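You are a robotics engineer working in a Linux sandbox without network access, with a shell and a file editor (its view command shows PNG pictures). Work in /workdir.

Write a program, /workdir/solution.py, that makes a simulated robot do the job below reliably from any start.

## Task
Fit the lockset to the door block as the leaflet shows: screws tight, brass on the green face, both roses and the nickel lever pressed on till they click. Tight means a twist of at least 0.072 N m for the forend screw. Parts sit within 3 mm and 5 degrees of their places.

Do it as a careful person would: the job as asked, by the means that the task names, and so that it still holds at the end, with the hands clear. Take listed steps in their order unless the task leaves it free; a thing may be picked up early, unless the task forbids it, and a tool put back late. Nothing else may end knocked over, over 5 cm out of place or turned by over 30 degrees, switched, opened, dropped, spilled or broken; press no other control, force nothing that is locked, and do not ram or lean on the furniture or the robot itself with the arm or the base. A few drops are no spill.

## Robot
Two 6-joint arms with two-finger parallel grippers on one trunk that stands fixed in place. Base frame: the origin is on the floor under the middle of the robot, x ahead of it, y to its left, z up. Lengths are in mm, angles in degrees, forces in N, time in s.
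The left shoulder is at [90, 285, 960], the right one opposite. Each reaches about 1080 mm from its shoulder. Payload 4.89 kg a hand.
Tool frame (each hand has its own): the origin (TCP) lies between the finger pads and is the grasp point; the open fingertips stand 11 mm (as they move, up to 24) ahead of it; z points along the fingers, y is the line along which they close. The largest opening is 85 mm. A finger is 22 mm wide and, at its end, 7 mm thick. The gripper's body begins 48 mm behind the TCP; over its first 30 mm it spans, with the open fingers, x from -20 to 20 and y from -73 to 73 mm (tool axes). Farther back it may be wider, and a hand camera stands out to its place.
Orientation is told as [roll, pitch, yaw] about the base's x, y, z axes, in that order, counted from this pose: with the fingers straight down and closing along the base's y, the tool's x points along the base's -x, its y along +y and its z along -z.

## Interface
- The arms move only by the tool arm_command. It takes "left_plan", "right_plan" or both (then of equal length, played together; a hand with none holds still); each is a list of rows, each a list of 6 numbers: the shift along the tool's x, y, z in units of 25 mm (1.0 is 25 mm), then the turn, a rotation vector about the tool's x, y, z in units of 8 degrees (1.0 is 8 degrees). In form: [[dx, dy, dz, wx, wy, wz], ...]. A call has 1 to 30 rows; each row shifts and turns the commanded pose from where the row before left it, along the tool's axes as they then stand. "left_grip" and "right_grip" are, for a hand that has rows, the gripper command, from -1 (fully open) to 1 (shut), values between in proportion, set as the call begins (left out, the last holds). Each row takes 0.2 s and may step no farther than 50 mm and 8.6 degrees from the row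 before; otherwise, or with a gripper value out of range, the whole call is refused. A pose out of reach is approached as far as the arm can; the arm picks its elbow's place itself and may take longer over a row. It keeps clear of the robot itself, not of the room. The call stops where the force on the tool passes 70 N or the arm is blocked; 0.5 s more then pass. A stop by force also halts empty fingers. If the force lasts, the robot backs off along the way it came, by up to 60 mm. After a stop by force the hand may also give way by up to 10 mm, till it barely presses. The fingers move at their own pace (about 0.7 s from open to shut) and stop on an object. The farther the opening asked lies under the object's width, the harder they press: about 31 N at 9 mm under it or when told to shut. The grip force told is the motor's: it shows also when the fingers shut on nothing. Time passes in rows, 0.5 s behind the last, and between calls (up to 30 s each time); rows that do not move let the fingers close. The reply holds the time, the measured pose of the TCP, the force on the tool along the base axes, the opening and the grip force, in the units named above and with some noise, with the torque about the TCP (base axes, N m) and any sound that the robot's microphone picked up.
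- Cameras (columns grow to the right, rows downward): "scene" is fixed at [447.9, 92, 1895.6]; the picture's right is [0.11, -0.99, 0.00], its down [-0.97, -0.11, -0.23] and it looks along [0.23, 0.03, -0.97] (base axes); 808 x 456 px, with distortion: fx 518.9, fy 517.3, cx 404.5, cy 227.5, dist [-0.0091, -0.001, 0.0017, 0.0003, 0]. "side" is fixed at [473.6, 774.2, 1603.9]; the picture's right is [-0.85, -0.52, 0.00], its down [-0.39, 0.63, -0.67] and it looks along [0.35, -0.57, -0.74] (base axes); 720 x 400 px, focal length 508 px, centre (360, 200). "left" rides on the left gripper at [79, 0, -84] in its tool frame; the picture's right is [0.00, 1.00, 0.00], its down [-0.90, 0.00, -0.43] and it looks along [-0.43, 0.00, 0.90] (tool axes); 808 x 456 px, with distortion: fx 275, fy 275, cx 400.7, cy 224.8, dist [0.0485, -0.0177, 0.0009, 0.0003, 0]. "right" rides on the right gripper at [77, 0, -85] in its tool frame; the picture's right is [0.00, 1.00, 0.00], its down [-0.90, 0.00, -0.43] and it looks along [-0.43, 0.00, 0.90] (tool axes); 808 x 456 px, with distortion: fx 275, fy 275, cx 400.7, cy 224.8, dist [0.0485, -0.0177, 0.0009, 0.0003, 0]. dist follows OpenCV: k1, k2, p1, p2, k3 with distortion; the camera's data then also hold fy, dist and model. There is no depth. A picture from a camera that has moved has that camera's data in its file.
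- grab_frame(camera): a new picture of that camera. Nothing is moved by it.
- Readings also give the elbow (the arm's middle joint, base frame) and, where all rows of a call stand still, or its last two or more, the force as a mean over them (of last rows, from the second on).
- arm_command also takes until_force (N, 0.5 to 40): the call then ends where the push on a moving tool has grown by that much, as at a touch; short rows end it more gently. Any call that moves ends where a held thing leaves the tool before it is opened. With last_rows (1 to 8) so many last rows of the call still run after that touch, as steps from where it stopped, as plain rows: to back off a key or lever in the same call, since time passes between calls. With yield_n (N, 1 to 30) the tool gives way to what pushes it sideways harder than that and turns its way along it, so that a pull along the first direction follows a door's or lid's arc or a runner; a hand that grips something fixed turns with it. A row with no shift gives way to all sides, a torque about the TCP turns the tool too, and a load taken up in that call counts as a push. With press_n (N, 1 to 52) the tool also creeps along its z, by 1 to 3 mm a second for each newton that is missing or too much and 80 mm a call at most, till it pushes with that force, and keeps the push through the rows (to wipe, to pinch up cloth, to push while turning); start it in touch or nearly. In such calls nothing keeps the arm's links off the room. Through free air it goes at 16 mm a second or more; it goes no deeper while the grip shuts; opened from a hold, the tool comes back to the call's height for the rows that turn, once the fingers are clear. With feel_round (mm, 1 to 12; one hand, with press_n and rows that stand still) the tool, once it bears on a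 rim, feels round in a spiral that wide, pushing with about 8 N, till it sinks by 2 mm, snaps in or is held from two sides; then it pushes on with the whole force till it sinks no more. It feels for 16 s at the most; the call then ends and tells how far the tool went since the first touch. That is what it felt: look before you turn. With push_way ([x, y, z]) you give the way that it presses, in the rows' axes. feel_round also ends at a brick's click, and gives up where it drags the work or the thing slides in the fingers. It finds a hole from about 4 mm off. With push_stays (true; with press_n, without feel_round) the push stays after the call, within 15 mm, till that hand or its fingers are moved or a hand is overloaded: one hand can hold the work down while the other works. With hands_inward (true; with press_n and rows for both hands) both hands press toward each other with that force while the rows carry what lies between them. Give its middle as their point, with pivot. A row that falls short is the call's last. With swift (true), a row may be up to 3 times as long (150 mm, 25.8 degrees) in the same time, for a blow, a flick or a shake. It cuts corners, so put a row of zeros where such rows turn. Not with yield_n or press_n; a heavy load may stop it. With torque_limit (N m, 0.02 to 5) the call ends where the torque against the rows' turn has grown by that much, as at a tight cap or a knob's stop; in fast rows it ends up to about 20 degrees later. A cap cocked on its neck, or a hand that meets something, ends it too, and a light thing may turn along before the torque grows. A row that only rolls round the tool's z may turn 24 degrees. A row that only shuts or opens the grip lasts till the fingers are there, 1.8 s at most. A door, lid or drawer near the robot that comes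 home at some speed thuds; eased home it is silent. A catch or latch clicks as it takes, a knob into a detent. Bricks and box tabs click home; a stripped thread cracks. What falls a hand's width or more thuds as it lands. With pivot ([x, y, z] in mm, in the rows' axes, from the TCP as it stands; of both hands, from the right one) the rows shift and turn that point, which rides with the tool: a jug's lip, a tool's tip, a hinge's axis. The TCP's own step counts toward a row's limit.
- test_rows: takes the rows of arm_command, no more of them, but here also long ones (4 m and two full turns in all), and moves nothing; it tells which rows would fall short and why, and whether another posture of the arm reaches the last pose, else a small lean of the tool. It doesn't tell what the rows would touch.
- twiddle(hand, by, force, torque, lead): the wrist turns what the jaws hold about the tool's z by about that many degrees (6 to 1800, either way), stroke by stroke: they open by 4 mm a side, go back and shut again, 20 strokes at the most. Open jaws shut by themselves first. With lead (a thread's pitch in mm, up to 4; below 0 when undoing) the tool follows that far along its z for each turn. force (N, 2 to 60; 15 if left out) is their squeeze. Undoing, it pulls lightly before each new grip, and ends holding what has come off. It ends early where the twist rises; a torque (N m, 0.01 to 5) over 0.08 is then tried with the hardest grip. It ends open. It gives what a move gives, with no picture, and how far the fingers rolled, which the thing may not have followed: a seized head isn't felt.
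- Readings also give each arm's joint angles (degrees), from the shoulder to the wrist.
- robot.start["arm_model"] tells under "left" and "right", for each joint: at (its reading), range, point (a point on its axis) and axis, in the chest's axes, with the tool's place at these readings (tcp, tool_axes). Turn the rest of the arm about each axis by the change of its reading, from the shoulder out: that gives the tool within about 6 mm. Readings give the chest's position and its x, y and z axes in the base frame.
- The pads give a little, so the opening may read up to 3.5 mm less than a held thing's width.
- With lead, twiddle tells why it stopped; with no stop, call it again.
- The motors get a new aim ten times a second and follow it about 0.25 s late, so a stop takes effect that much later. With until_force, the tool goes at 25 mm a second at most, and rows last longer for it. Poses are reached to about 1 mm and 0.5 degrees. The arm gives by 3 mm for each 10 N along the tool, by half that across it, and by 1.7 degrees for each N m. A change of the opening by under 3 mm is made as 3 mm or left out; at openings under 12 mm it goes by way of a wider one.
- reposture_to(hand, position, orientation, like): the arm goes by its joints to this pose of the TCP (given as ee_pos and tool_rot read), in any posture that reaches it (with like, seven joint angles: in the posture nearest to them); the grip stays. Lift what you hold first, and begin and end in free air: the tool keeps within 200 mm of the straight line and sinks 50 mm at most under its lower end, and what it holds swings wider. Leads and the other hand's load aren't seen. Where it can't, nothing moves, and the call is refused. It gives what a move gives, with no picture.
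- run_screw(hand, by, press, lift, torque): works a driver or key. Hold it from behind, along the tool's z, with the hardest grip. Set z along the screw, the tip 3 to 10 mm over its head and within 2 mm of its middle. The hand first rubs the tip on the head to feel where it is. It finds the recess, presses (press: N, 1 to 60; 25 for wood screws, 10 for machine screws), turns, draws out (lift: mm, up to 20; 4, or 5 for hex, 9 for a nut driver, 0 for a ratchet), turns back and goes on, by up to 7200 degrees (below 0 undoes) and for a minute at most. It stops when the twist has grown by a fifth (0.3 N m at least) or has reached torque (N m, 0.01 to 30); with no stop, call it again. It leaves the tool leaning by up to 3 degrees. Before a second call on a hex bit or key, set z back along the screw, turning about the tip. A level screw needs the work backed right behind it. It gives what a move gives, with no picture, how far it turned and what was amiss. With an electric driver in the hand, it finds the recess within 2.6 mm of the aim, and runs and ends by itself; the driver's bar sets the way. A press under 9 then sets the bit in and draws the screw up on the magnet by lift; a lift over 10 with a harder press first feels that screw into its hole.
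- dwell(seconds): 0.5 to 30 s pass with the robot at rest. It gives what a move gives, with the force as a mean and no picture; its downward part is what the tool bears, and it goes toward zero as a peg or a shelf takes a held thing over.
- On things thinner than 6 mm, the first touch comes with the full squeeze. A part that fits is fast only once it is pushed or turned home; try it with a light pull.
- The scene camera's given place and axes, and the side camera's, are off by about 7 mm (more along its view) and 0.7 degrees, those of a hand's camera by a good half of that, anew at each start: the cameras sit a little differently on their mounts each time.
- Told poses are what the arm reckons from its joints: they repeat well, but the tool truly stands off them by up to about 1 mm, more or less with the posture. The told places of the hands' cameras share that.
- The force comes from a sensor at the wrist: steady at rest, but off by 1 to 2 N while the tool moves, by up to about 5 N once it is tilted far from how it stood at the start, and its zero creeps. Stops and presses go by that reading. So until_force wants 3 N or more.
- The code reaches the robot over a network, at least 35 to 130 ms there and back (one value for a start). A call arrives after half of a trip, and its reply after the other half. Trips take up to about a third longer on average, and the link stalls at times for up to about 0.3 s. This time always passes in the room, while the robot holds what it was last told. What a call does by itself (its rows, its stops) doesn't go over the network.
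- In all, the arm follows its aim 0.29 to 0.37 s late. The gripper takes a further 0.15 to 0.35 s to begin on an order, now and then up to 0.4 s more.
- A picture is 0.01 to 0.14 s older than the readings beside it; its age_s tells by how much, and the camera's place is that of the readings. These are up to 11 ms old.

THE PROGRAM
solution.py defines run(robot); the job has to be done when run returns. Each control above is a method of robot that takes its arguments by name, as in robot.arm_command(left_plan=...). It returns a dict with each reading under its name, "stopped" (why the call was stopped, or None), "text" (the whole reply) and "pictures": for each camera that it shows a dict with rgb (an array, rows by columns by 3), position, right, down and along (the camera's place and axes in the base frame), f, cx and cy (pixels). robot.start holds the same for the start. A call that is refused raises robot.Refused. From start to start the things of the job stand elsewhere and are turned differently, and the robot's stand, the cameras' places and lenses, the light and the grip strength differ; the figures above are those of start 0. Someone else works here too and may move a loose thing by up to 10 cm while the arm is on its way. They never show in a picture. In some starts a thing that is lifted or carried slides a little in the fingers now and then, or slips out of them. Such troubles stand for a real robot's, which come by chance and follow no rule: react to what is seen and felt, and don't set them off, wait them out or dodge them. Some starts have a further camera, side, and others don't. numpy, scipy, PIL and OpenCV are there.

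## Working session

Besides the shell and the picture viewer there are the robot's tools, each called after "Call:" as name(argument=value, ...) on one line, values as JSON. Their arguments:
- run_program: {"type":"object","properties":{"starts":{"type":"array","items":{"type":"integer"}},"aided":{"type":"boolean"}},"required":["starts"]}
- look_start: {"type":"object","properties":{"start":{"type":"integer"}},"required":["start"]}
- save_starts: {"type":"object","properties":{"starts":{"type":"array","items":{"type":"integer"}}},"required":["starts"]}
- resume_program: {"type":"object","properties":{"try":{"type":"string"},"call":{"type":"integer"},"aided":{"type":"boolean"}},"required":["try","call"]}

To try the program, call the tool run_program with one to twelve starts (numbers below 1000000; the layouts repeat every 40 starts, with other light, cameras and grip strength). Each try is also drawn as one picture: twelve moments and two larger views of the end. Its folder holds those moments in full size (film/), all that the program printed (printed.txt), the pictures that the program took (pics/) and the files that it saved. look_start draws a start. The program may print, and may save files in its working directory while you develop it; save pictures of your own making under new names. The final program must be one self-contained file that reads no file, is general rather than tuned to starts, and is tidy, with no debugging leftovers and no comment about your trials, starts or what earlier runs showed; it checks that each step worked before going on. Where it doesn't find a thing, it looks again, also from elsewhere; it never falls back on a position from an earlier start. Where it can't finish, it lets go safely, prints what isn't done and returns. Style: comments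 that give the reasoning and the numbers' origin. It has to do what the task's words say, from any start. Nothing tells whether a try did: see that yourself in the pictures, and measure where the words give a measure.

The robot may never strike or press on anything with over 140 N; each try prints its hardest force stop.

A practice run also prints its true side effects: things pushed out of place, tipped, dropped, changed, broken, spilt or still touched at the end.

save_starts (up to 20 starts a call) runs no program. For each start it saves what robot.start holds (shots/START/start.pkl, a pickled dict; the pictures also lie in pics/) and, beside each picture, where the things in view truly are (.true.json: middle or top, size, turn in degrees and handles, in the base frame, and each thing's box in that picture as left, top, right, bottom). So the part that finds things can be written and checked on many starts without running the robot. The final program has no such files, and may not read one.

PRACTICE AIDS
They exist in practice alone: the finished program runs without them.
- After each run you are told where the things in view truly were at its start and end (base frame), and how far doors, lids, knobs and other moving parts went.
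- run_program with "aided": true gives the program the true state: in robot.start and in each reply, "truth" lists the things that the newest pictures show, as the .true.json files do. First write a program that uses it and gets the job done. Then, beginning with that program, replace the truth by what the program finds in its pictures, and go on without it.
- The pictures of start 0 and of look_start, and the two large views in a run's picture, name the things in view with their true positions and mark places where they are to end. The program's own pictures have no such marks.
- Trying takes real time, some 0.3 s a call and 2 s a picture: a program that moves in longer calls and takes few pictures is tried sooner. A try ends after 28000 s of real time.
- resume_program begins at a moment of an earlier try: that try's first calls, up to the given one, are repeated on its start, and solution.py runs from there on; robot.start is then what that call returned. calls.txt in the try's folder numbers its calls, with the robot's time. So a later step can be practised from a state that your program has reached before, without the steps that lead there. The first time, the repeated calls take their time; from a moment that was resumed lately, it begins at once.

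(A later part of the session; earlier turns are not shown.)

```bash
cd /workdir; W=200 ./lg 079_start106 50 999 | head -150; tail -5 runs/079_start106/calls.txt; cat runs/079_start106/printed.txt | tail -20; ls -la runs/079_start106
```

```text
 53 151 remeasure [754.5 -369.8 727.4] [pic20r pic21r] Fit([753.3 -373.1 728.5] 0.60 n260) tilt 90.2 E[0.1 -0.2 -0.8]
 53 151 seek nickel lever 22 None 
 57 165 remeasure [607.6 81.3 765.6] [pic22r pic23r] Fit([607.6 81.9 767. ] 0.75 n255) tilt 0.5 E[-0.4 0.8 1. ]
 57 165 seek thumbturn cylinder 24 [607.6 81.9 767. ] E[-0.4 0.8 1. ]
 57 165 seek nickel rose 24 [766.1 -222.5 719.4] E[0.1 0.5 -0.6]
 57 165 seek brass rose 24 [885.1 185.1 719.5] E[0.1 1.1 -0.5]
 57 165 seek far screw 24 [612.3 -270.4 725.3] E[0. 0.3 0.9]
 61 185 remeasure [600.5 -73.4 725.2] [pic24r pic25r] Fit([600.7 -74.1 724.6] 0.86 n87) tilt 83.4 E[-0.1 0.6 0.2]
 61 185 seek near screw 26 [600.7 -74.1 724.6] E[-0.1 0.6 0.2]
 61 185 > fit_part mortise lock
 61 185 chain 21.5 l
 61 185 > take mortise lock left G(w10 z[0.34, 0.0, -0.94] f1) [857.5 69.8 809.7]
 64 194 refit slotted block c0 [pic26l] Fit([857.7 69.7 718.8] 0.94 n122) E[0.7 0.7 -1.2]
 64 194 refit brass rose c1 [pic26l] Fit([885.5 185.1 719. ] 0.85 n72) E[0.5 1.1 -1. ]
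 64 194 refit brass lever c2 [pic26l] Fit([698.8 260.1 728. ] 0.96 n39) E[-0.1 4. -1.5]
 64 194 refit mortise lock c3 [pic26l] Fit([859. 69.9 809.1] 0.80 n320) E[2. 0.8 -1.2]
 68 201 chain 21.5 l
 68 201 > insert mortise lock
 72 209 gauge c6 [pic27r pic28l] 0.70 n768 step [-1.7 0.6 1.3 0.3 0.3 0.3] rel [-2.8 0.4 94. 0.5 -0. 0.3] E[-0.8 1.7 0.2]
 77 225 * l [746.4 -69.8 926. ] F [-0.6, -0.2, -0.9] T 0.06 op 9.9 TOUCH
 77 225 push mortise lock [770.4 -69.1 899.1] 8 = 0.5
 78 226 push mortise lock [770.4 -69.1 899.1] 14 = 0.4
 84 237 inspect c9 -0.5 0.75 n328 E[-0. 1. -0.3] [[770.0, -70.0, 869.0]]
 84 237 > fit_part far screw
 84 237 chain 16.0 r
 84 237 chain -inf 
 84 237 chain -inf 
 84 237 chain 20.7 r
 84 237 chain -inf 
 84 237 > take far screw left G(w9 z[-0.97, 0.0, 0.23] f0) [600.7 -74.1 724.6]
 86 244 refit drilled block c10 [pic31l] Fit([679.8 -249.5 719.9] 0.95 n31) E[-0.2 0.5 -0.1]
 86 244 refit nickel rose c11 [pic31l] Fit([766. -222.3 719.6] 0.83 n54) E[0. 0.7 -0.4]
 86 244 refit far screw c12 [pic31l] Fit([600.6 -73. 724.4] 0.72 n34) E[-0.2 1.7 0.1]
 90 251 * l [597.1 -82.5 745.7] F [0.1, -0.2, 0.7] T 0.03 op 15.3 TOUCH
 93 255 chain -inf 
 93 255 > lay_down far screw
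 93 255 chain 20.3 l
 93 255 chain 20.3 l
 93 255 chain 20.3 l
 93 255 chain 20.3 l
 93 255 chain 20.3 l
 93 255 chain 20.3 l
 93 255 chain 20.3 l
 93 255 chain 20.3 l
 93 255 chain 20.3 l
 93 255 chain 20.3 l
 93 255 chain 20.3 l
 93 255 chain 20.3 l
 94 261 !! SLIP? left [902.4 212.1 836.1] door [132.5 281. -63.9] the held thing left the tool; the commanded pose is now the measured one thud ['stopped in row 26 (left hand): the held '] 30
 94 261 ! lay_down the far screw has slipped out of the left hand
 94 261 ! fit_part the far screw has slipped out of the left hand
 94 261 > fit_part far screw
 94 261 stayed far screw = False
 94 261 > find far screw
 100 274 refit slotted block c13 [pic32l pic33l pic34l] Fit([857.1 69.5 719.5] 0.97 n298) E[0.1 0.6 -0.5]
 100 274 refit brass rose c14 [pic32l pic33l pic34l] Fit([885. 185.1 719.2] 0.85 n176) E[0. 1.1 -0.8]
 100 274 refit brass lever c15 [pic32l pic33l pic34l] Fit([697.9 259.2 728.4] 0.74 n237) E[-0.9 2.7 -0.9]
 104 287 remeasure [1003.1 184.9 719. ] [pic35l pic36l] Fit([1003.7 185. 720.3] 0.66 n86) tilt 174.6 E[-0.4 2.1 0.2]
 108 294 remeasure [729.7 -23.8 732.3] [pic37l pic38l] Fit([693.3 -19.5 730.6] 0.44 n72) tilt 101.5 E[108. 67.8 10. ]
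 112 304 remeasure [797. 69.4 771.6] [pic39l pic40l] Fit([800.9 75.1 775. ] 0.49 n71) tilt 82.7 E[-190.2 -106.8 41.5]
 112 304 seek far screw 9 None 
 120 329 remeasure [570. 140.2 724.7] [pic43l pic44l] Fit([570. 140.2 724.7] 0.00 n0) tilt 83.5 E[-27.4 214.3 0.4]
 124 340 remeasure [815.3 77.3 768.6] [pic45l pic46l] Fit([815.7 78.3 768.6] 0.38 n79) tilt 83.5 E[-175.4 -104.5 35.2]
 128 352 remeasure [909.6 79.1 763.8] [pic47l pic48l] Fit([917.4 70.4 765. ] 0.46 n78) tilt 83.7 E[-97.3 -114.8 31.7]
 128 352 seek far screw 17 None 
 128 352 chain -inf 
 128 352 > make_room far screw
 128 352 > slide slotted block [] []
 128 352 ! slide the slotted block cannot be slid
 128 352 > slide tool block [] []
 128 352 ! slide the tool block cannot be slid
 128 352 ! make_room no hand can get at the far screw
 128 352 ! fit_part no hand can get at the far screw
 128 352 > fit_part far screw
 128 352 stayed far screw = False
 128 352 > find far screw
 134 370 refit slotted block c16 [pic49l pic50l pic51l] Fit([857. 69.5 719.7] 0.92 n344) E[0. 0.7 -0.3]
 134 370 refit brass rose c17 [pic49l pic50l pic51l] Fit([885. 185. 719.2] 0.85 n181) E[-0. 1. -0.8]
 134 370 refit brass lever c18 [pic49l pic50l pic51l] Fit([699.2 257.9 727.9] 0.00 n0) E[0.3 1.3 -1.6]
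 138 385 remeasure [1002.6 183.6 719.2] [pic52l pic53l] Fit([1003.1 185.1 721.1] 0.68 n85) tilt 176.4 E[-0.7 2.3 1. ]
 138 385 seek far screw 5 None 
 146 406 remeasure [868.9 64.8 762.7] [pic56l pic57l] Fit([868.9 64.8 762.7] 0.00 n0) tilt 91.9 E[-122.2 -116.8 31.1]
 146 406 seek far screw 9 None 
 146 406 chain -inf 
 146 406 > make_room far screw
 146 406 > slide slotted block [] []
 146 406 ! slide the slotted block cannot be slid
 146 406 > slide tool block [] []
 146 406 ! slide the tool block cannot be slid
 146 406 ! make_room no hand can get at the far screw
 146 406 ! fit_part no hand can get at the far screw
 146 406 > fit_part far screw
 146 406 stayed far screw = False
 146 406 > find far screw
 152 419 refit slotted block c19 [pic58l pic59l pic60l] Fit([856.8 69.9 719.6] 0.88 n349) E[-0.1 0.8 -0.4]
 152 419 refit brass rose c20 [pic58l pic59l pic60l] Fit([885. 185. 719.7] 0.91 n161) E[-0. 1. -0.3]
 152 419 refit brass lever c21 [pic58l pic59l pic60l] Fit([697.9 258.4 728.9] 0.74 n285) E[-1. 1.8 0.1]
 156 428 remeasure [1002.6 184.9 718.2] [pic61l pic62l] Fit([1002.6 184.6 719.4] 0.61 n84) tilt 178.6 E[-0.1 1.8 -0.6]
 161 439 remeasure [801.8 62.7 774.3] [pic63l pic64l] Fit([801.8 62.7 774.3] 0.00 n0) tilt 64.3 E[-190.4 -120.7 37. ]
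 165 449 remeasure [912.6 78.9 768.6] [pic65l pic66l] Fit([912.6 78.9 768.6] 0.00 n0) tilt 83.5 E[-102.4 -104.1 35.2]
 165 449 seek far screw 9 None 
 173 471 remeasure [912.7 79.6 768.6] [pic69l pic70l] Fit([912.7 79.6 768.6] 0.00 n0) tilt 83.5 E[-102.2 -103.5 35.2]
 177 483 remeasure [916.7 80.6 763.5] [pic71l pic72l] Fit([916.8 81.1 768.6] 0.52 n82) tilt 83.5 E[-98.1 -102.8 35.2]
 181 493 remeasure [878.7 60.6 764. ] [pic73l pic74l] Fit([879.1 60.7 768.6] 0.34 n88) tilt 83.5 E[-135.8 -123.3 35.2]
 181 493 seek far screw 17 None 
 188 508 seek far screw 20 None 
 188 508 chain -inf 
 188 508 > take far screw left G(w9 z[-0.65, -0.0, 0.76] f0) [1002.6 184.6 719.4]
 191 524 refit brass rose c22 [pic78l] Fit([885.1 185.1 719.5] 0.00 n0) E[0.1 1.1 -0.5]
 191 524 refit far screw c23 [pic78l] Fit([1002.3 184.7 719.4] 0.72 n41) E[-0.5 1.8 -0.6]
 195 532 * l [983.7 169.2 744.7] F [0.7, 0.1, 0.2] T 0.05 op 15.3 TOUCH
 197 535 ! take the left hand got no proper hold of the far screw
 197 535 ! fit_part the left hand got no proper hold of the far screw
 197 535 > fit_part far screw
 197 535 stayed far screw = False
 197 535 > find far screw
 203 549 refit slotted block c24 [pic79l pic80l pic81l] Fit([857. 69.7 719.8] 0.91 n346) E[0.1 0.8 -0.2]
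 203 549 refit brass rose c25 [pic79l pic80l pic81l] Fit([885. 185.2 719.6] 0.85 n181) E[-0. 1.2 -0.4]
 203 549 refit brass lever c26 [pic79l pic80l pic81l] Fit([699.2 257.9 727.9] 0.00 n0) E[0.3 1.3 -1.6]
 207 564 remeasure [1002.4 184.1 719.5] [pic82l pic83l] Fit([1003.5 184.8 720.3] 0.70 n81) tilt 175.9 E[-0.4 2.1 0.3]
 207 564 seek far screw 5 None 
 216 587 remeasure [912.2 79. 762.4] [pic86l pic87l] Fit([912.2 79. 762.4] 0.00 n0) tilt 97.6 E[-102.7 -103.9 32. ]
 220 596 remeasure [818.1 72.5 768.6] [pic88l pic89l] Fit([797.3 71.5 768.6] 0.51 n75) tilt 83.5 E[-193.8 -110.8 35.2]
 225 607 remeasure [823.1 74.1 768.6] [pic90l pic91l] Fit([823.1 74.1 768.6] 0.00 n0) tilt 83.5 E[-168. -108.5 35.2]
 225 607 seek far screw 13 None 
 231 619 seek far screw 16 None 
 231 619 chain -inf 
 231 619 > make_room far screw
 231 619 > slide slotted block [] []
 231 619 ! slide the slotted block cannot be slid
 231 619 > slide tool block [] []
 231 619 ! slide the tool block cannot be slid
 231 619 ! make_room no hand can get at the far screw
 231 619 ! fit_part no hand can get at the far screw
 231 619 > fit_part far screw
 231 619 stayed far screw = False
 231 619 > find far screw
 237 636 refit slotted block c27 [pic95l pic96l pic97l] Fit([856.9 70.2 720. ] 0.91 n414) E[-0. 1.1 -0. ]
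 237 636 refit brass rose c28 [pic95l pic96l pic97l] Fit([884.9 185.1 719.5] 0.88 n162) E[-0.1 1.1 -0.5]
 241 650 remeasure [1003.2 185.9 718.3] [pic98l pic99l] Fit([1003.3 185.3 721.2] 0.73 n84) tilt 176.3 E[-0.5 2.5 1.1]
 241 650 seek far screw 5 None 
 249 674 remeasure [874.1 75.6 775.9] [pic102l pic103l] Fit([913.9 78.5 782.9] 0.46 n81) tilt 82.2 E[-101. -105.4 49.3]
 249 674 seek far screw 9 None 
 249 674 chain -inf 
 249 674 > make_room far screw
 249 674 > slide slotted block [] []
 249 674 ! slide the slotted block cannot be slid
 249 674 > slide tool block [] []
 249 674 ! slide the tool block cannot be slid
 249 674 ! make_room no hand can get at the far screw
402 1141.3 s arm_command
403 1141.4 s grab_frame
404 1147.2 s arm_command
405 1153.3 s arm_command
406 1153.4 s grab_frame
Trouble: the far forend screw has slipped out of the left hand.
Trouble: no hand can get at the far forend screw.
Trouble: no hand can get at the far forend screw.
Trouble: the left hand got no proper hold of the far forend screw.
Trouble: no hand can get at the far forend screw.
Trouble: no hand can get at the far forend screw.
Trouble: no hand can get at the far forend screw.
Trouble: no hand can get at the far forend screw.
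Trouble: no hand can get at the far forend screw.
Trouble: no hand can get at the far forend screw.
total 1844
drwxr-xr-x   4 agent agent    4096 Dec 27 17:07 .
drwxr-xr-x 183 agent agent    4096 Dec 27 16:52 ..
-rw-r--r--   1 agent agent    9471 Jan  1  1970 calls.txt
drwxr-xr-x   2 agent agent    4096 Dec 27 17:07 film
-rw-r--r--   1 agent agent 1619250 Jan  1  1970 film.png
-rw-r--r--   1 agent agent   22350 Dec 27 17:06 log.txt
drwxr-xr-x   2 agent agent   16384 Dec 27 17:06 pics
-rw-r--r--   1 agent agent     531 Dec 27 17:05 printed.txt
-rw-r--r--   1 agent agent  141570 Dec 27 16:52 solution.py
-rw-r--r--   1 agent agent    2918 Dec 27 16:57 state128.pkl
-rw-r--r--   1 agent agent    2918 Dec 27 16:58 state146.pkl
-rw-r--r--   1 agent agent    2918 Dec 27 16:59 state197.pkl
-rw-r--r--   1 agent agent    2918 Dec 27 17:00 state231.pkl
-rw-r--r--   1 agent agent    2918 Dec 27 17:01 state249.pkl
-rw-r--r--   1 agent agent    2918 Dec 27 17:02 state275.pkl
-rw-r--r--   1 agent agent    2918 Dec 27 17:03 state301.pkl
-rw-r--r--   1 agent agent    2918 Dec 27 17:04 state340.pkl
-rw-r--r--   1 agent agent    2918 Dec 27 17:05 state376.pkl
-rw-r--r--   1 agent agent    3024 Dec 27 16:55 state61.pkl
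-rw-r--r--   1 agent agent    3024 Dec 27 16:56 state84.pkl
-rw-r--r--   1 agent agent    2918 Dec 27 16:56 state94.pkl
```

View /workdir/runs/079_start106/film.png

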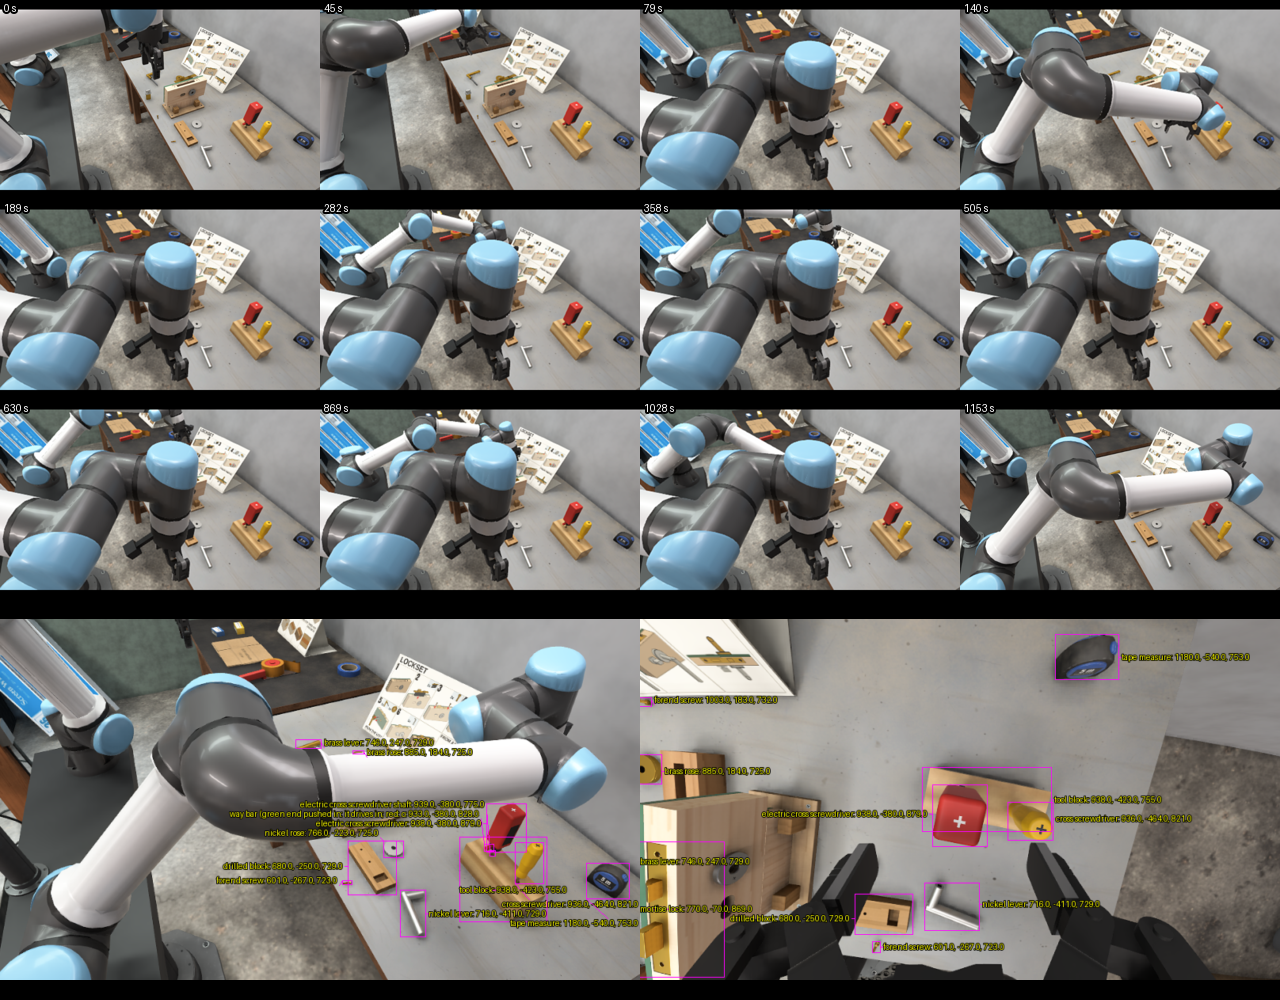

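```bash
cd /workdir; tail -25 runs/079_start106/log.txt | cut -c1-200; free -m; nproc; ulimit -a | head -20; cat /sys/fs/cgroup/memory.max /sys/fs/cgroup/memory.events 2>/dev/null; ls -la --time-style=full-iso runs/079_start106/pics | tail -3; grep -l "did not end" -r runs/*/printed.txt | head
```

```text
 376   1064  chain -inf 
 376   1064  > make_room far forend screw
 376   1064   > slide slotted block [] []
 376   1064    ! slide the slotted block cannot be slid
 376   1064   > slide tool block [] []
 376   1064    ! slide the tool block cannot be slid
 376   1064   ! make_room no hand can get at the far forend screw
 376   1064  ! fit_part no hand can get at the far forend screw
 376   1064 > fit_part far forend screw
 376   1064  > clear_way far forend screw
 376   1064  stayed far forend screw = False
 376   1064  > find far forend screw
 382   1087   refit slotted block c41 [pic162l pic163l pic164l] Fit([856.8  69.1 719.3] 0.92 n338) E[-0.1  0.2 -0.7]
 382   1087   refit brass rose c42 [pic162l pic163l pic164l] Fit([885.1 184.8 719.4] 0.88 n179) E[ 0.1  0.8 -0.6]
 382   1087    cand []
 386   1098     cand []
 386   1098    remeasure [1003.5  184.8  717.6] [pic165l pic166l] Fit([1004.4  184.1  717.6] 0.68 n87) tilt 179.5 E[ 1.3  1.2 -2.4]
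 391   1110     cand []
 391   1110    remeasure [841.9  76.5 768.6] [pic167l pic168l] Fit([841.9  76.5 768.6] 0.00 n0) tilt 83.5 E[-149.2 -106.4   35.2]
 395   1120     cand []
 395   1120    remeasure [859.2  77.5 768.6] [pic169l pic170l] Fit([859.2  77.5 768.6] 0.00 n0) tilt 83.5 E[-131.9 -104.7   35.2]
 395   1120   seek far forend screw 9 None 
 399   1128    cand []
 399   1128   seek far forend screw 11 None 
 406   1153    cand []
               total        used        free      shared  buff/cache   available
Mem:            3984         360        3242          13         626        3624
Swap:              0           0           0
2
real-time non-blocking time  (microseconds, -R) unlimited
core file size              (blocks, -c) 0
data seg size               (kbytes, -d) unlimited
scheduling priority                 (-e) 0
file size                   (blocks, -f) unlimited
pending signals                     (-i) 15873
max locked memory           (kbytes, -l) 8192
max memory size             (kbytes, -m) unlimited
open files                          (-n) 20000
pipe size                (512 bytes, -p) 8
POSIX message queues         (bytes, -q) 819200
real-time priority                  (-r) 0
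stack size                  (kbytes, -s) 8192
cpu time                   (seconds, -t) unlimited
max user processes                  (-u) 15873
virtual memory              (kbytes, -v) unlimited
file locks                          (-x) unlimited
-rw-r--r-- 1 agent agent 581654 1970-01-01 00:00:00.000000000 +0000 453_left.png
-rw-r--r-- 1 agent agent    278 1970-01-01 00:00:00.000000000 +0000 457_right.json
-rw-r--r-- 1 agent agent 411085 1970-01-01 00:00:00.000000000 +0000 457_right.png
```

```bash
cd /workdir; cat src/p3_vision.py
```

```text
# ---------------------------------------------------------------------------
# Seeing.  Polished metal takes any colour from its surroundings, so things are
# known by their outlines: first roughly, in pictures redrawn as seen from
# straight above, then exactly, by laying the solids' edges on the picture's.
# ---------------------------------------------------------------------------

FAINT = 1.0   # an edge this steep (Lab units a pixel; about three times the grain) counts half


class Picture:
    """A hand camera's picture, freed of distortion, and what of the robot stands in it."""

    def __init__(self, hand, shot, robot_solids):
        self.hand, self.robot_solids = hand, robot_solids
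        self.told = self.pose = frame(shot["position"], shot["along"], shot["right"])
        self.lens = np.array([[shot["f"], 0, shot["cx"]], [0, shot.get("fy", shot["f"]), shot["cy"]], [0, 0, 1]])
        self.size = np.array(shot["rgb"].shape[1::-1])
        maps = cv2.initUndistortRectifyMap(self.lens, np.array(shot.get("dist", [0.0] * 5)), None, self.lens,
                                           tuple(self.size), cv2.CV_32FC1)
        rgb = cv2.remap(shot["rgb"], *maps, cv2.INTER_CUBIC, borderMode=cv2.BORDER_REPLICATE)
        self.lab = cv2.GaussianBlur(cv2.cvtColor(np.float32(rgb / 255), cv2.COLOR_RGB2Lab), (0, 0), 0.6)
        self.glare = min(5 * float((rgb.min(2) > 248).mean()), 1.0)  # 1 where a fifth of it is plain white

    def project(self, points):
        """Pixels of points in the base frame, and whether they fall well inside the picture."""
        local = carry(inv(self.pose), points)
        pixels = (local @ self.lens.T)[:, :2] / np.maximum(local[:, 2:], 1.0)
        return pixels, (local[:, 2] > 20) & (pixels > 12).all(1) & (pixels < self.size - 12).all(1)

    def sample(self, pixels):
        """The Lab colours at a table of pixels."""
        return cv2.remap(self.lab, np.float32(pixels), None, cv2.INTER_LINEAR, borderMode=cv2.BORDER_REPLICATE)

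    def lines(self, shape, pose, others):
        """Points, some 4 pixels apart, on those lines of a shape that are in sight; and their directions."""
        eye = self.pose[:3, 3]
        spacing = 2 ** (round(2 * math.log2(np.linalg.norm(pose[:3, 3] - eye) / 70)) / 2)
        points, ways = visible(shape, pose, eye, spacing)
        keep = self.project(points)[1]
        keep[keep] = ~hidden(points[keep], eye, others + self.robot_solids)
        return points[keep], ways[keep]

    def uncovered(self, solids):
        """A mask of the pixels that show neither the robot nor these solids."""
        mask = np.zeros(self.size[::-1], np.float32)
        mask[8:-8, 12:-12] = 1
        for solid in self.robot_solids + solids:
            local = carry(inv(self.pose), outline(solid, self.pose[:3, 3], 8.0, ends=True)[0])
            local = local[local[:, 2] > 15]
            if len(local) > 2:
                hull = cv2.convexHull(np.int32((local @ self.lens.T)[:, :2] / local[:, 2:]))
                cv2.fillConvexPoly(mask, hull, 0)
        return cv2.erode(mask, np.ones((5, 5)))


@functools.cache
def section(width, length, corner, spacing, ends):
    """Points round a rounded rectangle, and the outline's direction there."""
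    def shares(stretch):
        count = max(round(stretch / spacing), 2 * (stretch > 0))
        return np.linspace(0, 1, count + 1) if ends else (np.arange(count) + 0.5) / max(count, 1)

    centres = CORNERS * (np.array([width, length]) / 2 - corner)
    points, angles = [], []
    for k in range(4):
        here, there = centres[k], centres[(k + 1) % 4]
        bend, side = shares(corner * math.pi / 2), shares(np.linalg.norm(there - here))
        points += [np.tile(here, (len(bend), 1)), here + side[:, None] * (there - here)]
        angles += [k + bend, np.full(len(side), k + 1)]
    angles = np.concatenate(angles) * math.pi / 2
    out = np.c_[np.cos(angles), np.sin(angles)]
    return np.concatenate(points) + corner * out, np.c_[-out[:, 1], out[:, 0]]


def outline(solid, eye, spacing, ends=False):
    """Points on a solid's edges, and where its sides turn away from the eye; and the lines' directions."""
    width, length, height = solid.size
    ring, ways = section(width, length, solid.corner, spacing, ends)
    levels = {-height / 2, height / 2}
    points = [np.c_[ring, np.full(len(ring), z)] for z in levels]
    ways = [np.c_[ways, np.zeros(len(ring))]] * len(levels)
    count, eye = round(height / spacing), carry(inv(solid.pose), eye)[:2]
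    for signs in CORNERS if count else []:
        centre = signs * (solid.size[:2] / 2 - solid.corner)
        places, distance = [centre], np.linalg.norm(eye - centre)
        if solid.corner:
            angles = (math.atan2(*(eye - centre)[::-1])
                      + np.array([-1, 1]) * math.acos(solid.corner / max(distance, solid.corner)))
            places = [centre + solid.corner * out for out in np.c_[np.cos(angles), np.sin(angles)]
                      if (out * signs > 0).all()]
        for place in places:
            points.append(np.c_[np.tile(place, (count, 1)), ((np.arange(count) + 0.5) / count - 0.5) * height])
            ways.append(np.tile(Z, (count, 1)))
    return carry(solid.pose, np.concatenate(points)), np.concatenate(ways) @ solid.pose[:3, :3].T


def hidden(points, eye, solids):
    """Which points the solids hide from the eye.  Each solid is taken as a prism of 16 sides."""
    angles = np.arange(16) * math.pi / 8
    normals = np.r_[np.c_[np.cos(angles), np.sin(angles), np.zeros(16)], [Z, -Z]]
    out = np.zeros(len(points), bool)
    rays = unit(points - eye)
    for solid in solids:
        to, radius = solid.pose[:3, 3] - eye, np.linalg.norm(solid.size) / 2
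        toward = rays @ to > (math.sqrt(to @ to - radius ** 2) if to @ to >= radius ** 2 else -math.inf)
        near = np.flatnonzero(~out & toward)   # only the rays through the ball round the solid need be tested
        if len(near):
            limits = np.abs(normals) @ (solid.size / 2 - solid.corner * (X + Y)) - 0.12
            limits[:16] += 0.98 * solid.corner
            back = inv(solid.pose)
            a, b = carry(back, points[near]) @ normals.T - limits, carry(back, eye) @ normals.T - limits
            crossing = a / np.where(a == b, 1e-9, a - b)
            enter = np.where(a > 0, np.where(b > 0, 2, crossing), 0).max(1)
            out[near] = enter < np.where(b > 0, crossing, 1).min(1, where=a <= 0, initial=1)
    return out


def visible(shape, pose, eye, spacing):
    """Points on those lines of a shape that it does not hide itself, and their directions."""
    solids = shape.at(pose)
    lines = [(*outline(s, eye, spacing), 0 * Z) for s in solids]
    for mark in (m.at(pose) for m in shape.marks):
        if unit(eye - mark.pose[:3, 3]) @ mark.pose[:3, 2] > 0.25:
            lines.append((*outline(mark, eye, spacing), 4 * mark.pose[:3, 2]))  # it may lie in a recess
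    keep = ~hidden(np.concatenate([points + lift for points, _, lift in lines]), eye, solids)
    return [np.concatenate([line[k] for line in lines])[keep] for k in (0, 1)]


class Edges:
    """The edges that pictures show across the lines of a shape at a supposed pose."""

    def __init__(self, shape, pose, pictures, others, axes, spread, most):
        """A step of the pose is counted in these axes, in units of spread.

        Edges are sought as far off as such steps reach, but most pixels at the most.
        """
        offsets = np.arange(-most - 1, most + 2.0)
        slopes, steepness = [], []
        for picture in pictures:
            points, ways = picture.lines(shape, pose, others)
            if not len(points):
                continue
            pixels = picture.project(points)[0]
            along = unit(picture.project(points + 0.1 * ways)[0] - pixels)
            across = np.c_[-along[:, 1], along[:, 0]]
            colours = np.mean([picture.sample((pixels + k * along)[:, None] + offsets[:, None] * across[:, None])
                               for k in (-1.2, 0, 1.2)], 0)
            steepness.append(np.linalg.norm(np.gradient(colours, axis=1), axis=2))
            local = carry(inv(picture.pose), points)
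            pull = np.c_[across, -(across * local[:, :2]).sum(1) / local[:, 2]] * picture.lens[0, 0] / local[:, 2:]
            pull = pull @ picture.pose[:3, :3].T @ axes[:3, :3]
            slopes.append(np.c_[pull, np.cross(carry(inv(axes), points), pull) * math.pi / 180] * spread)
        self.slopes = np.concatenate(slopes or [np.zeros((0, 6))])   # pixels across the line for each step
        steepness = np.concatenate(steepness or [np.zeros((0, len(offsets)))])
        before, peak, after = steepness[:, :-2], steepness[:, 1:-1], steepness[:, 2:]
        self.strength = np.where((peak > before) & (peak >= after), peak ** 2 / (peak ** 2 + FAINT ** 2), 0)
        self.at = offsets[1:-1] + np.clip((before - after) / 2 / np.minimum(before + after - 2 * peak, -1e-6), -1, 1)

    def nearness(self, step, blur):
        off = self.at - (self.slopes @ step)[:, None]
        return self.strength * np.exp(-0.5 * (off / blur) ** 2), off

    def best_step(self, so_far, scale):
        """The step that lays the most lines on edges: drawn by lot, ever nearer round the best ones."""
        rng, most = np.random.default_rng(0), self.at.shape[1] // 2
        some = rng.permutation(len(self.at))[:500]
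        steps = np.r_[np.zeros((1, 6)), rng.normal(0, scale, (1500, 6))]
        reach = np.median(np.linalg.norm(self.slopes, axis=1)) * scale
        for share in (0.3, 0.15, 0.07, 0.03):
            blur = max(reach * share * 0.7, 0.8)
            table = np.zeros((len(some), 2 * most + 3), np.float32)
            for k in range(-math.ceil(2 * blur), math.ceil(2 * blur) + 1):
                moved = cv2.warpAffine(np.float32(self.strength[some]), np.float32([[1, 0, k + 1], [0, 1, 0]]),
                                       table.shape[::-1])
                np.maximum(table, moved * math.exp(-0.5 * (k / blur) ** 2), out=table)
            columns = np.clip(np.rint(steps @ self.slopes[some].T).astype(int) + most + 1, 0, 2 * most + 2)
            worth = (table[np.arange(len(some)), columns].mean(1) * min(len(self.at), 150) / 2
                     - 0.5 * ((so_far + steps) ** 2).sum(1))
            best = steps[np.argsort(-worth)[:20]]
            steps = np.r_[best, np.repeat(best, 30, 0) + rng.normal(0, scale * share, (600, 6))]
        return best[0]

    def settle(self, so_far, step):
        """Least squares from a good step on.  Returns the step, and how firmly the edges hold it."""
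        for blur in (1.5, 1.2, 1.0, 0.8, 0.8, 0.8):
            weights, off = self.nearness(step, blur)
            weights /= weights.sum(1, keepdims=True) + 0.25
            firmness = self.slopes.T * weights.sum(1) @ self.slopes
            step = step + np.linalg.solve(firmness + np.eye(6), self.slopes.T @ (weights * off).sum(1) - so_far - step)
        return step, firmness


Fit = collections.namedtuple("Fit", "pose share count doubt")


def fit(shape, pose, pictures, spread, others=(), axes=None):
    """Lay a shape's lines on the pictures' edges.

    spread tells how far it may be from pose: along and about the given axes, or else its own.
    The result tells the share of its lines' points that lie on an edge, their count, and
    the covariance that is left.
    """
    axes = pose if axes is None else axes
    spread, total, start = np.array(spread, float), np.zeros(6), inv(axes) @ pose
    for scale, most in ((1.0, 30), (0.3, 10), (0, 5)):
        edges = Edges(shape, pose, pictures, list(others), axes @ shift(total[:3] * spread[:3]), spread, most)
        if len(edges.at) < 8:
            return Fit(pose, 0.0, 0, np.diag(spread ** 2))
        step, firmness = edges.settle(total, edges.best_step(total, scale) if scale else np.zeros(6))
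        total += step
        pose = axes @ pose_of(total * spread) @ start
    return Fit(pose, edges.nearness(step, 1.0)[0].max(1).mean(), len(edges.at),
               np.linalg.inv(firmness + np.eye(6)) * np.outer(spread, spread))


def sharpness(height, squared_distance):
    """What a view of a level surface is worth: a near and steep one the most."""
    return (height ** 2 / squared_distance) ** 1.5 * np.minimum(400 ** 2 / squared_distance, 2)


class Overhead:
    """Pictures redrawn as seen from straight above, and blended, for a patch of the table."""

    def __init__(self, pictures, corner, size, others, cell=2.0):
        """The patch begins at the pose corner and spans size along that pose's x and y."""
        self.views = [(picture, picture.uncovered(list(others))) for picture in pictures]
        self.corner, self.cell, self.cells = corner, cell, tuple(int(length / cell) for length in size)

    def blend(self, height, measure):
        """The mean of measure(colours) over the pictures, for the plane this high above the table."""
        plane = self.corner @ shift(0, 0, height)
        total, weights = 0, 0.01
        for picture, uncovered in self.views:
            local = inv(picture.pose) @ plane
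            warp = picture.lens @ local[:3, [0, 1, 3]] * [self.cell, self.cell, 1]
            colours, free = (cv2.warpPerspective(layer, warp, self.cells, flags=cv2.INTER_LINEAR | cv2.WARP_INVERSE_MAP)
                             for layer in (picture.lab, uncovered))
            x, y = np.meshgrid(*[np.arange(count, dtype=np.float32) for count in self.cells], sparse=True)
            eye = np.float32(inv(local)[:3, 3])
            squared = (x * self.cell - eye[0]) ** 2 + (y * self.cell - eye[1]) ** 2 + eye[2] ** 2
            ahead = warp[2, 0] * x + warp[2, 1] * y + warp[2, 2] > 0
            weight = (free > 0.99) * ahead * sharpness(eye[2], squared) * (1 - 0.9 * picture.glare)
            total, weights = total + measure(colours) * weight[..., None], weights + weight
        return np.float32(total / weights[..., None])

    @staticmethod
    def grain(colours):
        """How plainly each pixel lies on an edge, as a vector at twice the edge's angle."""
        colours = cv2.GaussianBlur(colours, (0, 0), 0.7)
        x, y = (cv2.Sobel(colours, -1, *order, scale=1 / 8) for order in ((1, 0), (0, 1)))
        xx, yy, xy = (cv2.transform(a * b, np.ones((1, 3))) for a, b in ((x, x), (y, y), (x, y)))
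        return np.dstack([yy - xx, -2 * xy]) / (xx + yy + (1.5 * FAINT) ** 2)[..., None]

    def peaks(self, worth, count):
        """Rows and columns of the highest separate peaks."""
        rows, columns = np.nonzero((worth == maximum_filter(worth, round(24 / self.cell))) & (worth > 0))
        best = np.argsort(-worth[rows, columns])[:count]
        return zip(rows[best], columns[best])

    def search(self, shape, rest, count, yaws=(0, 360)):
        """The likeliest poses of a shape that lies on the table as in rest, but anywhere and turned anyhow."""
        middle = carry(rest, shape.middle) * (X + Y)
        rest = shift(-middle) @ rest
        points, ways = visible(shape, rest, 1e5 * Z, 4.0)
        keep = np.random.default_rng(0).permutation(np.flatnonzero(np.abs(ways[:, 2]) < 0.7))
        layers = np.rint(points[keep, 2] / 16)
        keep = keep[[(layers == layer).mean() > 0.12 for layer in layers]][:64]
        points, angles = points[keep], np.arctan2(ways[keep, 1], ways[keep, 0])
        layers, radius = np.rint(points[:, 2] / 16), np.linalg.norm(points[:, :2], axis=1).max()
        stride = 1 + round(radius / 120)   # a large thing may be sought in larger steps
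        cell, answers = self.cell * stride, {}
        rim = math.ceil(radius / cell) + 1
        for layer in set(layers):
            grain = self.blend(points[layers == layer, 2].mean(), self.grain)
            answers[layer] = [np.pad(cv2.dilate(np.maximum(grain @ np.float32([math.cos(a), math.sin(a)]), 0),
                                                np.ones((2 * stride + 1,) * 2))[::stride, ::stride], rim)
                              for a in np.arange(8) * math.pi / 4]
        height, width = grain[::stride, ::stride].shape[:2]
        best, best_yaw = np.zeros((2, height, width), np.float32)
        turns = len(shape.twins) if abs(rest[2, 2]) > 0.9 else 1
        for yaw in np.arange(*yaws, min(100 * cell / radius, 15) * turns) / turns:
            offsets = np.rint(carry(turn(Z, yaw), points)[:, :2] / cell).astype(int) + rim
            bins = np.rint((angles + math.radians(yaw)) * 8 / math.pi).astype(int) % 8
            worth = np.zeros_like(best)
            for layer, k, (column, row) in zip(layers, bins, offsets):
                worth += answers[layer][k][row:row + height, column:column + width]
            best_yaw[worth > best] = yaw
            np.maximum(best, worth, out=best)
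        return [self.corner @ shift(column * cell, row * cell, 0) @ turn(Z, best_yaw[row, column]) @ rest
                for row, column in self.peaks(best, count)]


def yellowness(shape, pose, pictures, others):
    """How much yellower than the table round it a thing is, where it shows most: glare hides brass."""
    points = carry(pose, shape.balls[:, :3])
    around = points.mean(0) + np.random.default_rng(0).uniform(-70, 70, (80, 3)) * (X + Y)
    values = [0.0]
    for picture in pictures:
        seen = picture.project(points)[1] & ~hidden(points, picture.pose[:3, 3], others + picture.robot_solids)
        if seen.mean() > 0.6:
            inside, outside = (picture.sample(picture.project(p)[0][None])[0, :, 2] for p in (points[seen], around))
            values.append(np.percentile(inside, 70) - np.percentile(outside, 35))
    return max(values)


def of_colour(brass, shape, pose, pictures, others):
    """Whether a thing is brass, or is not, as it should be.  Nickel's yellowness is under 7, that of brass over 18."""
    return brass is None or brass == (yellowness(shape, pose, best_views(shape, pose, pictures, others), others) > 12)


def best_views(shape, pose, pictures, others, count=4):
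    """The pictures that show a thing largest and least hidden."""
    points = carry(pose, shape.balls[::1 + len(shape.balls) // 40, :3])
    worth = [(p.project(points)[1] & ~hidden(points, p.pose[:3, 3], others + p.robot_solids)).mean() ** 2
             * (1 - 0.6 * p.glare) / np.linalg.norm(points.mean(0) - p.pose[:3, 3]) for p in pictures]
    return [pictures[k] for k in np.argsort(worth)[::-1][:count] if worth[k] > 0.3 * max(worth)]


def fit_lying(shape, pose, pictures, others, off=4.0):
    """Fit a thing that lies on the table, up to about off millimetres from pose."""
    yaw = 0.01 if len(shape.twins) > 2 and abs(pose[2, 2]) > 0.99 else min(70 * off / shape.radius, 15)
    return fit(shape, pose, best_views(shape, pose, pictures, others), (off, off, 0.7, 0.4, 0.4, yaw),
               others, shift(carry(pose, shape.middle)))


def fit_free(shape, pose, pictures, others):
    """Fit a thing that may lean anyhow, a few millimetres and degrees from pose."""
    return fit(shape, pose, pictures, [2.5] * 3 + [min(150 / shape.radius, 6)] * 3,
               others, shift(carry(pose, shape.middle)))


def calibrate(pictures, door):
    """The door's pose, and how each hand's camera really sits, from many views of the door.

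    A camera is off its told place by some 4 mm and half a degree, and the hand
    itself by up to 1 mm in each posture.
    """
    sights = []
    for picture in pictures:
        seen = fit(DOOR, door, [picture], (6, 6, 6, 0.8, 0.8, 1.2))
        if seen.share > 0.55 and seen.count > 250:
            weight = inv(np.linalg.cholesky(4 * seen.doubt + np.diag([0.4] * 3 + [0.06] * 3) ** 2))
            sights.append((picture, inv(picture.pose) @ seen.pose, weight))

    def unpack(x):
        return door @ shift(x[:3]) @ turn(Z, x[3]), dict(zip(HANDS, (pose_of(x[4:10]), pose_of(x[10:]))))

    def misfit(x):
        pose, mounts = unpack(x)
        return np.concatenate([weight @ step_of(inv(pose) @ picture.told @ mounts[picture.hand] @ seen)
                               for picture, seen, weight in sights]
                              + [x[4:] / (([5] * 3 + [0.5] * 3) * 2), [(pose[2, 3] - TABLE - DOOR_HEIGHT) / 0.5]])

    door, mounts = unpack(least_squares(misfit, np.zeros(16), loss="soft_l1", f_scale=1.5).x)
    for picture in pictures:
        picture.pose = picture.told @ mounts[picture.hand]
    return door, mounts


def candidates(shape, rests, pictures, others, patch, brass=None, yaws=(0, 360)):
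    """The places on a patch (a corner and a size) where a thing may lie, the likeliest first."""
    overhead = Overhead(pictures, *patch, others, 1.5 if shape is SCREW else 2.0)
    solid, found = Solids(others), []
    for rest in rests:
        poses = overhead.search(shape, rest, 6, yaws)
        if len(shape.twins) == 1 and yaws == (0, 360):
            # From above, one end may be taken for the other.
            middles = [carry(pose, shape.middle) for pose in poses[:3]]
            poses += [shift(middle) @ turn(Z, 180) @ shift(-middle) @ pose for middle, pose in zip(middles, poses)]
        for pose in poses:
            seen = fit_lying(shape, pose, pictures, others, 4.0)
            # A large thing was sought in larger steps, and may have settled beside its place.
            if shape.radius > 125 and seen.share > 0.25:
                seen = max([seen] + [fit_lying(shape, seen.pose @ shift(*off, 0), pictures, others, 6.0)
                                     for off in 8 * CORNERS], key=lambda seen: seen.share)
            points = carry(seen.pose, shape.balls[:, :3])
            in_the_open = solid.distance(points).min() > 0 and hidden(points, points[0] + 2000 * Z, others).mean() < 0.3
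            if seen.share > 0.3 and in_the_open and of_colour(brass, shape, seen.pose, pictures, others):
                found.append(seen)
    return sorted(found, key=lambda seen: -seen.share)


class Strays:
    """The edges in some pictures that nothing known accounts for: among them, a thing that has fallen is sought."""

    def __init__(self, pictures, plain, busy):
        """plain are the shapes and poses of things that it may lie on; busy are solids to be masked altogether."""
        self.pictures, self.maps, self.sums = pictures, [], []
        self.others = busy + [s for shape, pose in plain for s in shape.at(pose)]
        for picture in pictures:
            grain = Overhead.grain(picture.lab)
            angle, strength = np.arctan2(grain[..., 1], grain[..., 0]) / 2, np.linalg.norm(grain, axis=2)
            steep = 150 * FAINT * np.sqrt(strength / (1.001 - strength))
            edges = cv2.Canny(np.int16(-steep * np.sin(angle)), np.int16(steep * np.cos(angle)),
                              130, 220, L2gradient=True) > 0
            free = np.uint8(picture.uncovered(busy))
            for shape, pose in plain:
                for pixel in picture.project(picture.lines(shape, pose, busy)[0])[0]:
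                    cv2.circle(free, np.int32(pixel.round()), 3, 0, -1)
            edges &= free > 0
            self.sums.append(cv2.integral(np.uint8(edges)))
            self.maps.append(np.array([cv2.distanceTransform(np.uint8(
                ~edges | (np.cos(2 * angle - k * math.pi / 4) < 0.75)), cv2.DIST_L2, 3) for k in range(8)]))

    def heaps(self, spots, odds, radius, count):
        """Those of these spots, well apart, round which the pictures show the most stray edge, weighed by odds."""
        total, weights = 0, 0.1
        for picture, sums in zip(self.pictures, self.sums):
            pixels, seen = picture.project(spots)
            seen[seen] = ~hidden(spots[seen], picture.pose[:3, 3], self.others + picture.robot_solids)
            depth = np.maximum(carry(inv(picture.pose), spots)[:, 2], 20)
            reach = radius * picture.lens[0, 0] / depth
            (x0, y0), (x1, y1) = (np.clip(pixels + side * reach[:, None], 0, picture.size).astype(int).T
                                  for side in (-1, 1))
            weight = seen * np.minimum(300 / depth, 1) ** 2
            total = total + weight * np.sqrt((sums[y1, x1] - sums[y0, x1] - sums[y1, x0] + sums[y0, x0]) / reach)
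            weights = weights + weight
        plenty, heaps = odds * total / weights, []
        for _ in range(count):
            heaps.append(spots[plenty.argmax()])
            plenty[np.linalg.norm(spots - heaps[-1], axis=1) < 1.4 * radius] = 0
        return heaps

    def worth(self, shape, poses, pictures, blur):
        """How much of its lines a shape has within about blur millimetres of stray edges, at each of these poses."""
        ways, points, alongs, lengths = outlooks(shape)
        total = 0
        for picture in pictures:
            distances, local = self.maps[self.pictures.index(picture)], np.float32(inv(picture.pose) @ poses)
            middles, turns = carry(local, shape.middle[None])[:, 0], np.swapaxes(local[:, :3, :3], 1, 2)
            k = (np.float32((turns @ -middles[..., None])[..., 0]) @ ways.T).argmax(1)
            at, along = points[k] @ turns + local[:, None, :3, 3], alongs[k] @ turns
            depth = np.maximum(at[..., 2], 20)
            x, y = at[..., 0] / depth, at[..., 1] / depth
            bins = np.rint(np.arctan2(along[..., 1] - y * along[..., 2],
                                      along[..., 0] - x * along[..., 2]) * (8 / math.pi))
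            f, centre = picture.lens[0, 0], picture.lens[:2, 2] + 0.5
            off = distances[bins.astype(int) % 8, np.clip(y * f + centre[1], 0, picture.size[1] - 1).astype(int),
                            np.clip(x * f + centre[0], 0, picture.size[0] - 1).astype(int)]
            total = total + np.maximum(1 - off / (1 + blur * f / depth), 0).mean(1) * lengths[k]
        return total

    def search(self, shape, spot):
        """The best fit of a shape that lies turned anyhow, with its middle near a spot.

        Poses are drawn by lot, and the best ones are varied ever less.  Once, they are also
        turned about the axes of their solids, in case only one of these lies right.
        """
        rng, balls = np.random.default_rng(0), shape.balls[::1 + len(shape.balls) // 30]
        count, blur, centred = 25000, shape.radius / 6, shift(-shape.middle)
        pictures = best_views(shape, shift(spot) @ centred, self.pictures, self.others, 3)
        poses = poses_at(spot + rng.normal(0, shape.radius, (count, 3)) * (0.3, 0.3, 0.15),
                         Rotation.random(count, random_state=rng))[:, None] @ centred
        flips = np.array([s.pose @ turn(X, over) @ turn(Z, roll) @ inv(s.pose)
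                          for s in shape.solids for over in (0, 180) for roll in range(0, 360, 15)])
        for keep in (300, 150, 40, 150, 60, 30, 15, 8):
            every = poses.reshape(-1, 4, 4)
            sunk = np.maximum(TABLE - (carry(every, balls[:, :3])[..., 2] - balls[:, 3]).min(1), 0)
            worth = (self.worth(shape, every, pictures, blur) * np.exp(-(sunk / blur) ** 2 / 8)).reshape(len(poses), -1)
            best = np.argsort(-worth.max(1))[:keep]
            poses = poses[best, worth.argmax(1)[best], None]
            if keep == 40:
                poses = (poses @ flips).reshape(-1, 1, 4, 4)
            else:
                blur = max(0.75 * blur, 1.5)
                steps = rng.normal(0, 0.55 * blur, (40, 6)) * np.repeat([1, 1.5 / shape.radius], 3)
                steps[0] = 0
                poses = poses @ inv(centred) @ poses_at(steps[:, :3], Rotation.from_rotvec(steps[:, 3:])) @ centred
        return max((fit_free(shape, pose, pictures, self.others) for pose in poses[:6, 0]),
                   key=lambda seen: seen.share * min(seen.count, 60))


@functools.cache
def outlooks(shape):
    """For many ways to look at a shape: 40 points on the lines in sight, their directions, and the lines' weight."""
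    ways = unit(np.random.default_rng(0).normal(size=(250, 3)))
    points, alongs, lengths = [], [], []
    for way in ways:
        at, along = visible(shape, np.eye(4), shape.middle + 350 * way, shape.radius / 25)
        length = np.cumsum(np.linalg.norm(np.cross(along, way), axis=1))
        some = np.searchsorted(length, (np.arange(40) + 0.5) / 40 * length[-1])
        points.append(at[some])
        alongs.append(along[some])
        lengths.append(length[-1])
    return np.float32(ways), np.float32(points), np.float32(alongs), np.sqrt(np.divide(lengths, max(lengths)))
```

```bash
cd /workdir; cat > solution.py <<'E'
import resource, time
def run(robot):
    for n in ('RLIMIT_CPU','RLIMIT_AS','RLIMIT_DATA','RLIMIT_FSIZE','RLIMIT_RSS'):
        print(n, resource.getrlimit(getattr(resource, n)))
E
```

```text
(no output)
```

Call:
run_program(starts=[0], aided=true)

```text
start 0: the program ran to its end; ended at 0 s after 0 calls; force stops 0; side effects: none; picture: runs/080_start0/film.png
truly, at the start (base frame, mm): mortise lock middle [842.0, 338.0, 780.0], turned -79.0 degrees; brass lever middle [664.0, 379.0, 729.0], turned 12.0 degrees; thumbturn cylinder middle [620.0, 72.0, 757.0], turned 157.0 degrees; forend screw middle [749.0, -122.0, 723.0], turned -146.0 degrees; forend screw middle [746.0, 236.0, 723.0], turned 109.0 degrees; brass rose middle [661.0, 219.0, 725.0], turned -175.0 degrees; nickel rose middle [882.0, 12.0, 725.0], turned 80.0 degrees; nickel lever middle [690.0, -228.0, 729.0], turned -52.0 degrees; drilled block middle [680.0, -50.0, 729.0], turned -90.0 degrees; electric cross screwdriver middle [918.0, -172.0, 879.0], turned -69.0 degrees
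truly, at the end (base frame, mm): mortise lock middle [842.0, 338.0, 780.0], turned -79.0 degrees; brass lever middle [664.0, 379.0, 729.0], turned 12.0 degrees; thumbturn cylinder middle [620.0, 72.0, 757.0], turned 157.0 degrees; forend screw middle [749.0, -122.0, 723.0], turned -146.0 degrees; forend screw middle [746.0, 236.0, 723.0], turned 109.0 degrees; brass rose middle [661.0, 219.0, 725.0], turned -175.0 degrees; nickel rose middle [882.0, 12.0, 725.0], turned 80.0 degrees; nickel lever middle [690.0, -228.0, 729.0], turned -52.0 degrees; drilled block middle [680.0, -50.0, 729.0], turned -90.0 degrees; electric cross screwdriver middle [918.0, -172.0, 879.0], turned -69.0 degrees
RLIMIT_CPU (-1, -1)
RLIMIT_AS (-1, -1)
RLIMIT_DATA (-1, -1)
RLIMIT_FSIZE (-1, -1)
RLIMIT_RSS (-1, -1)
```

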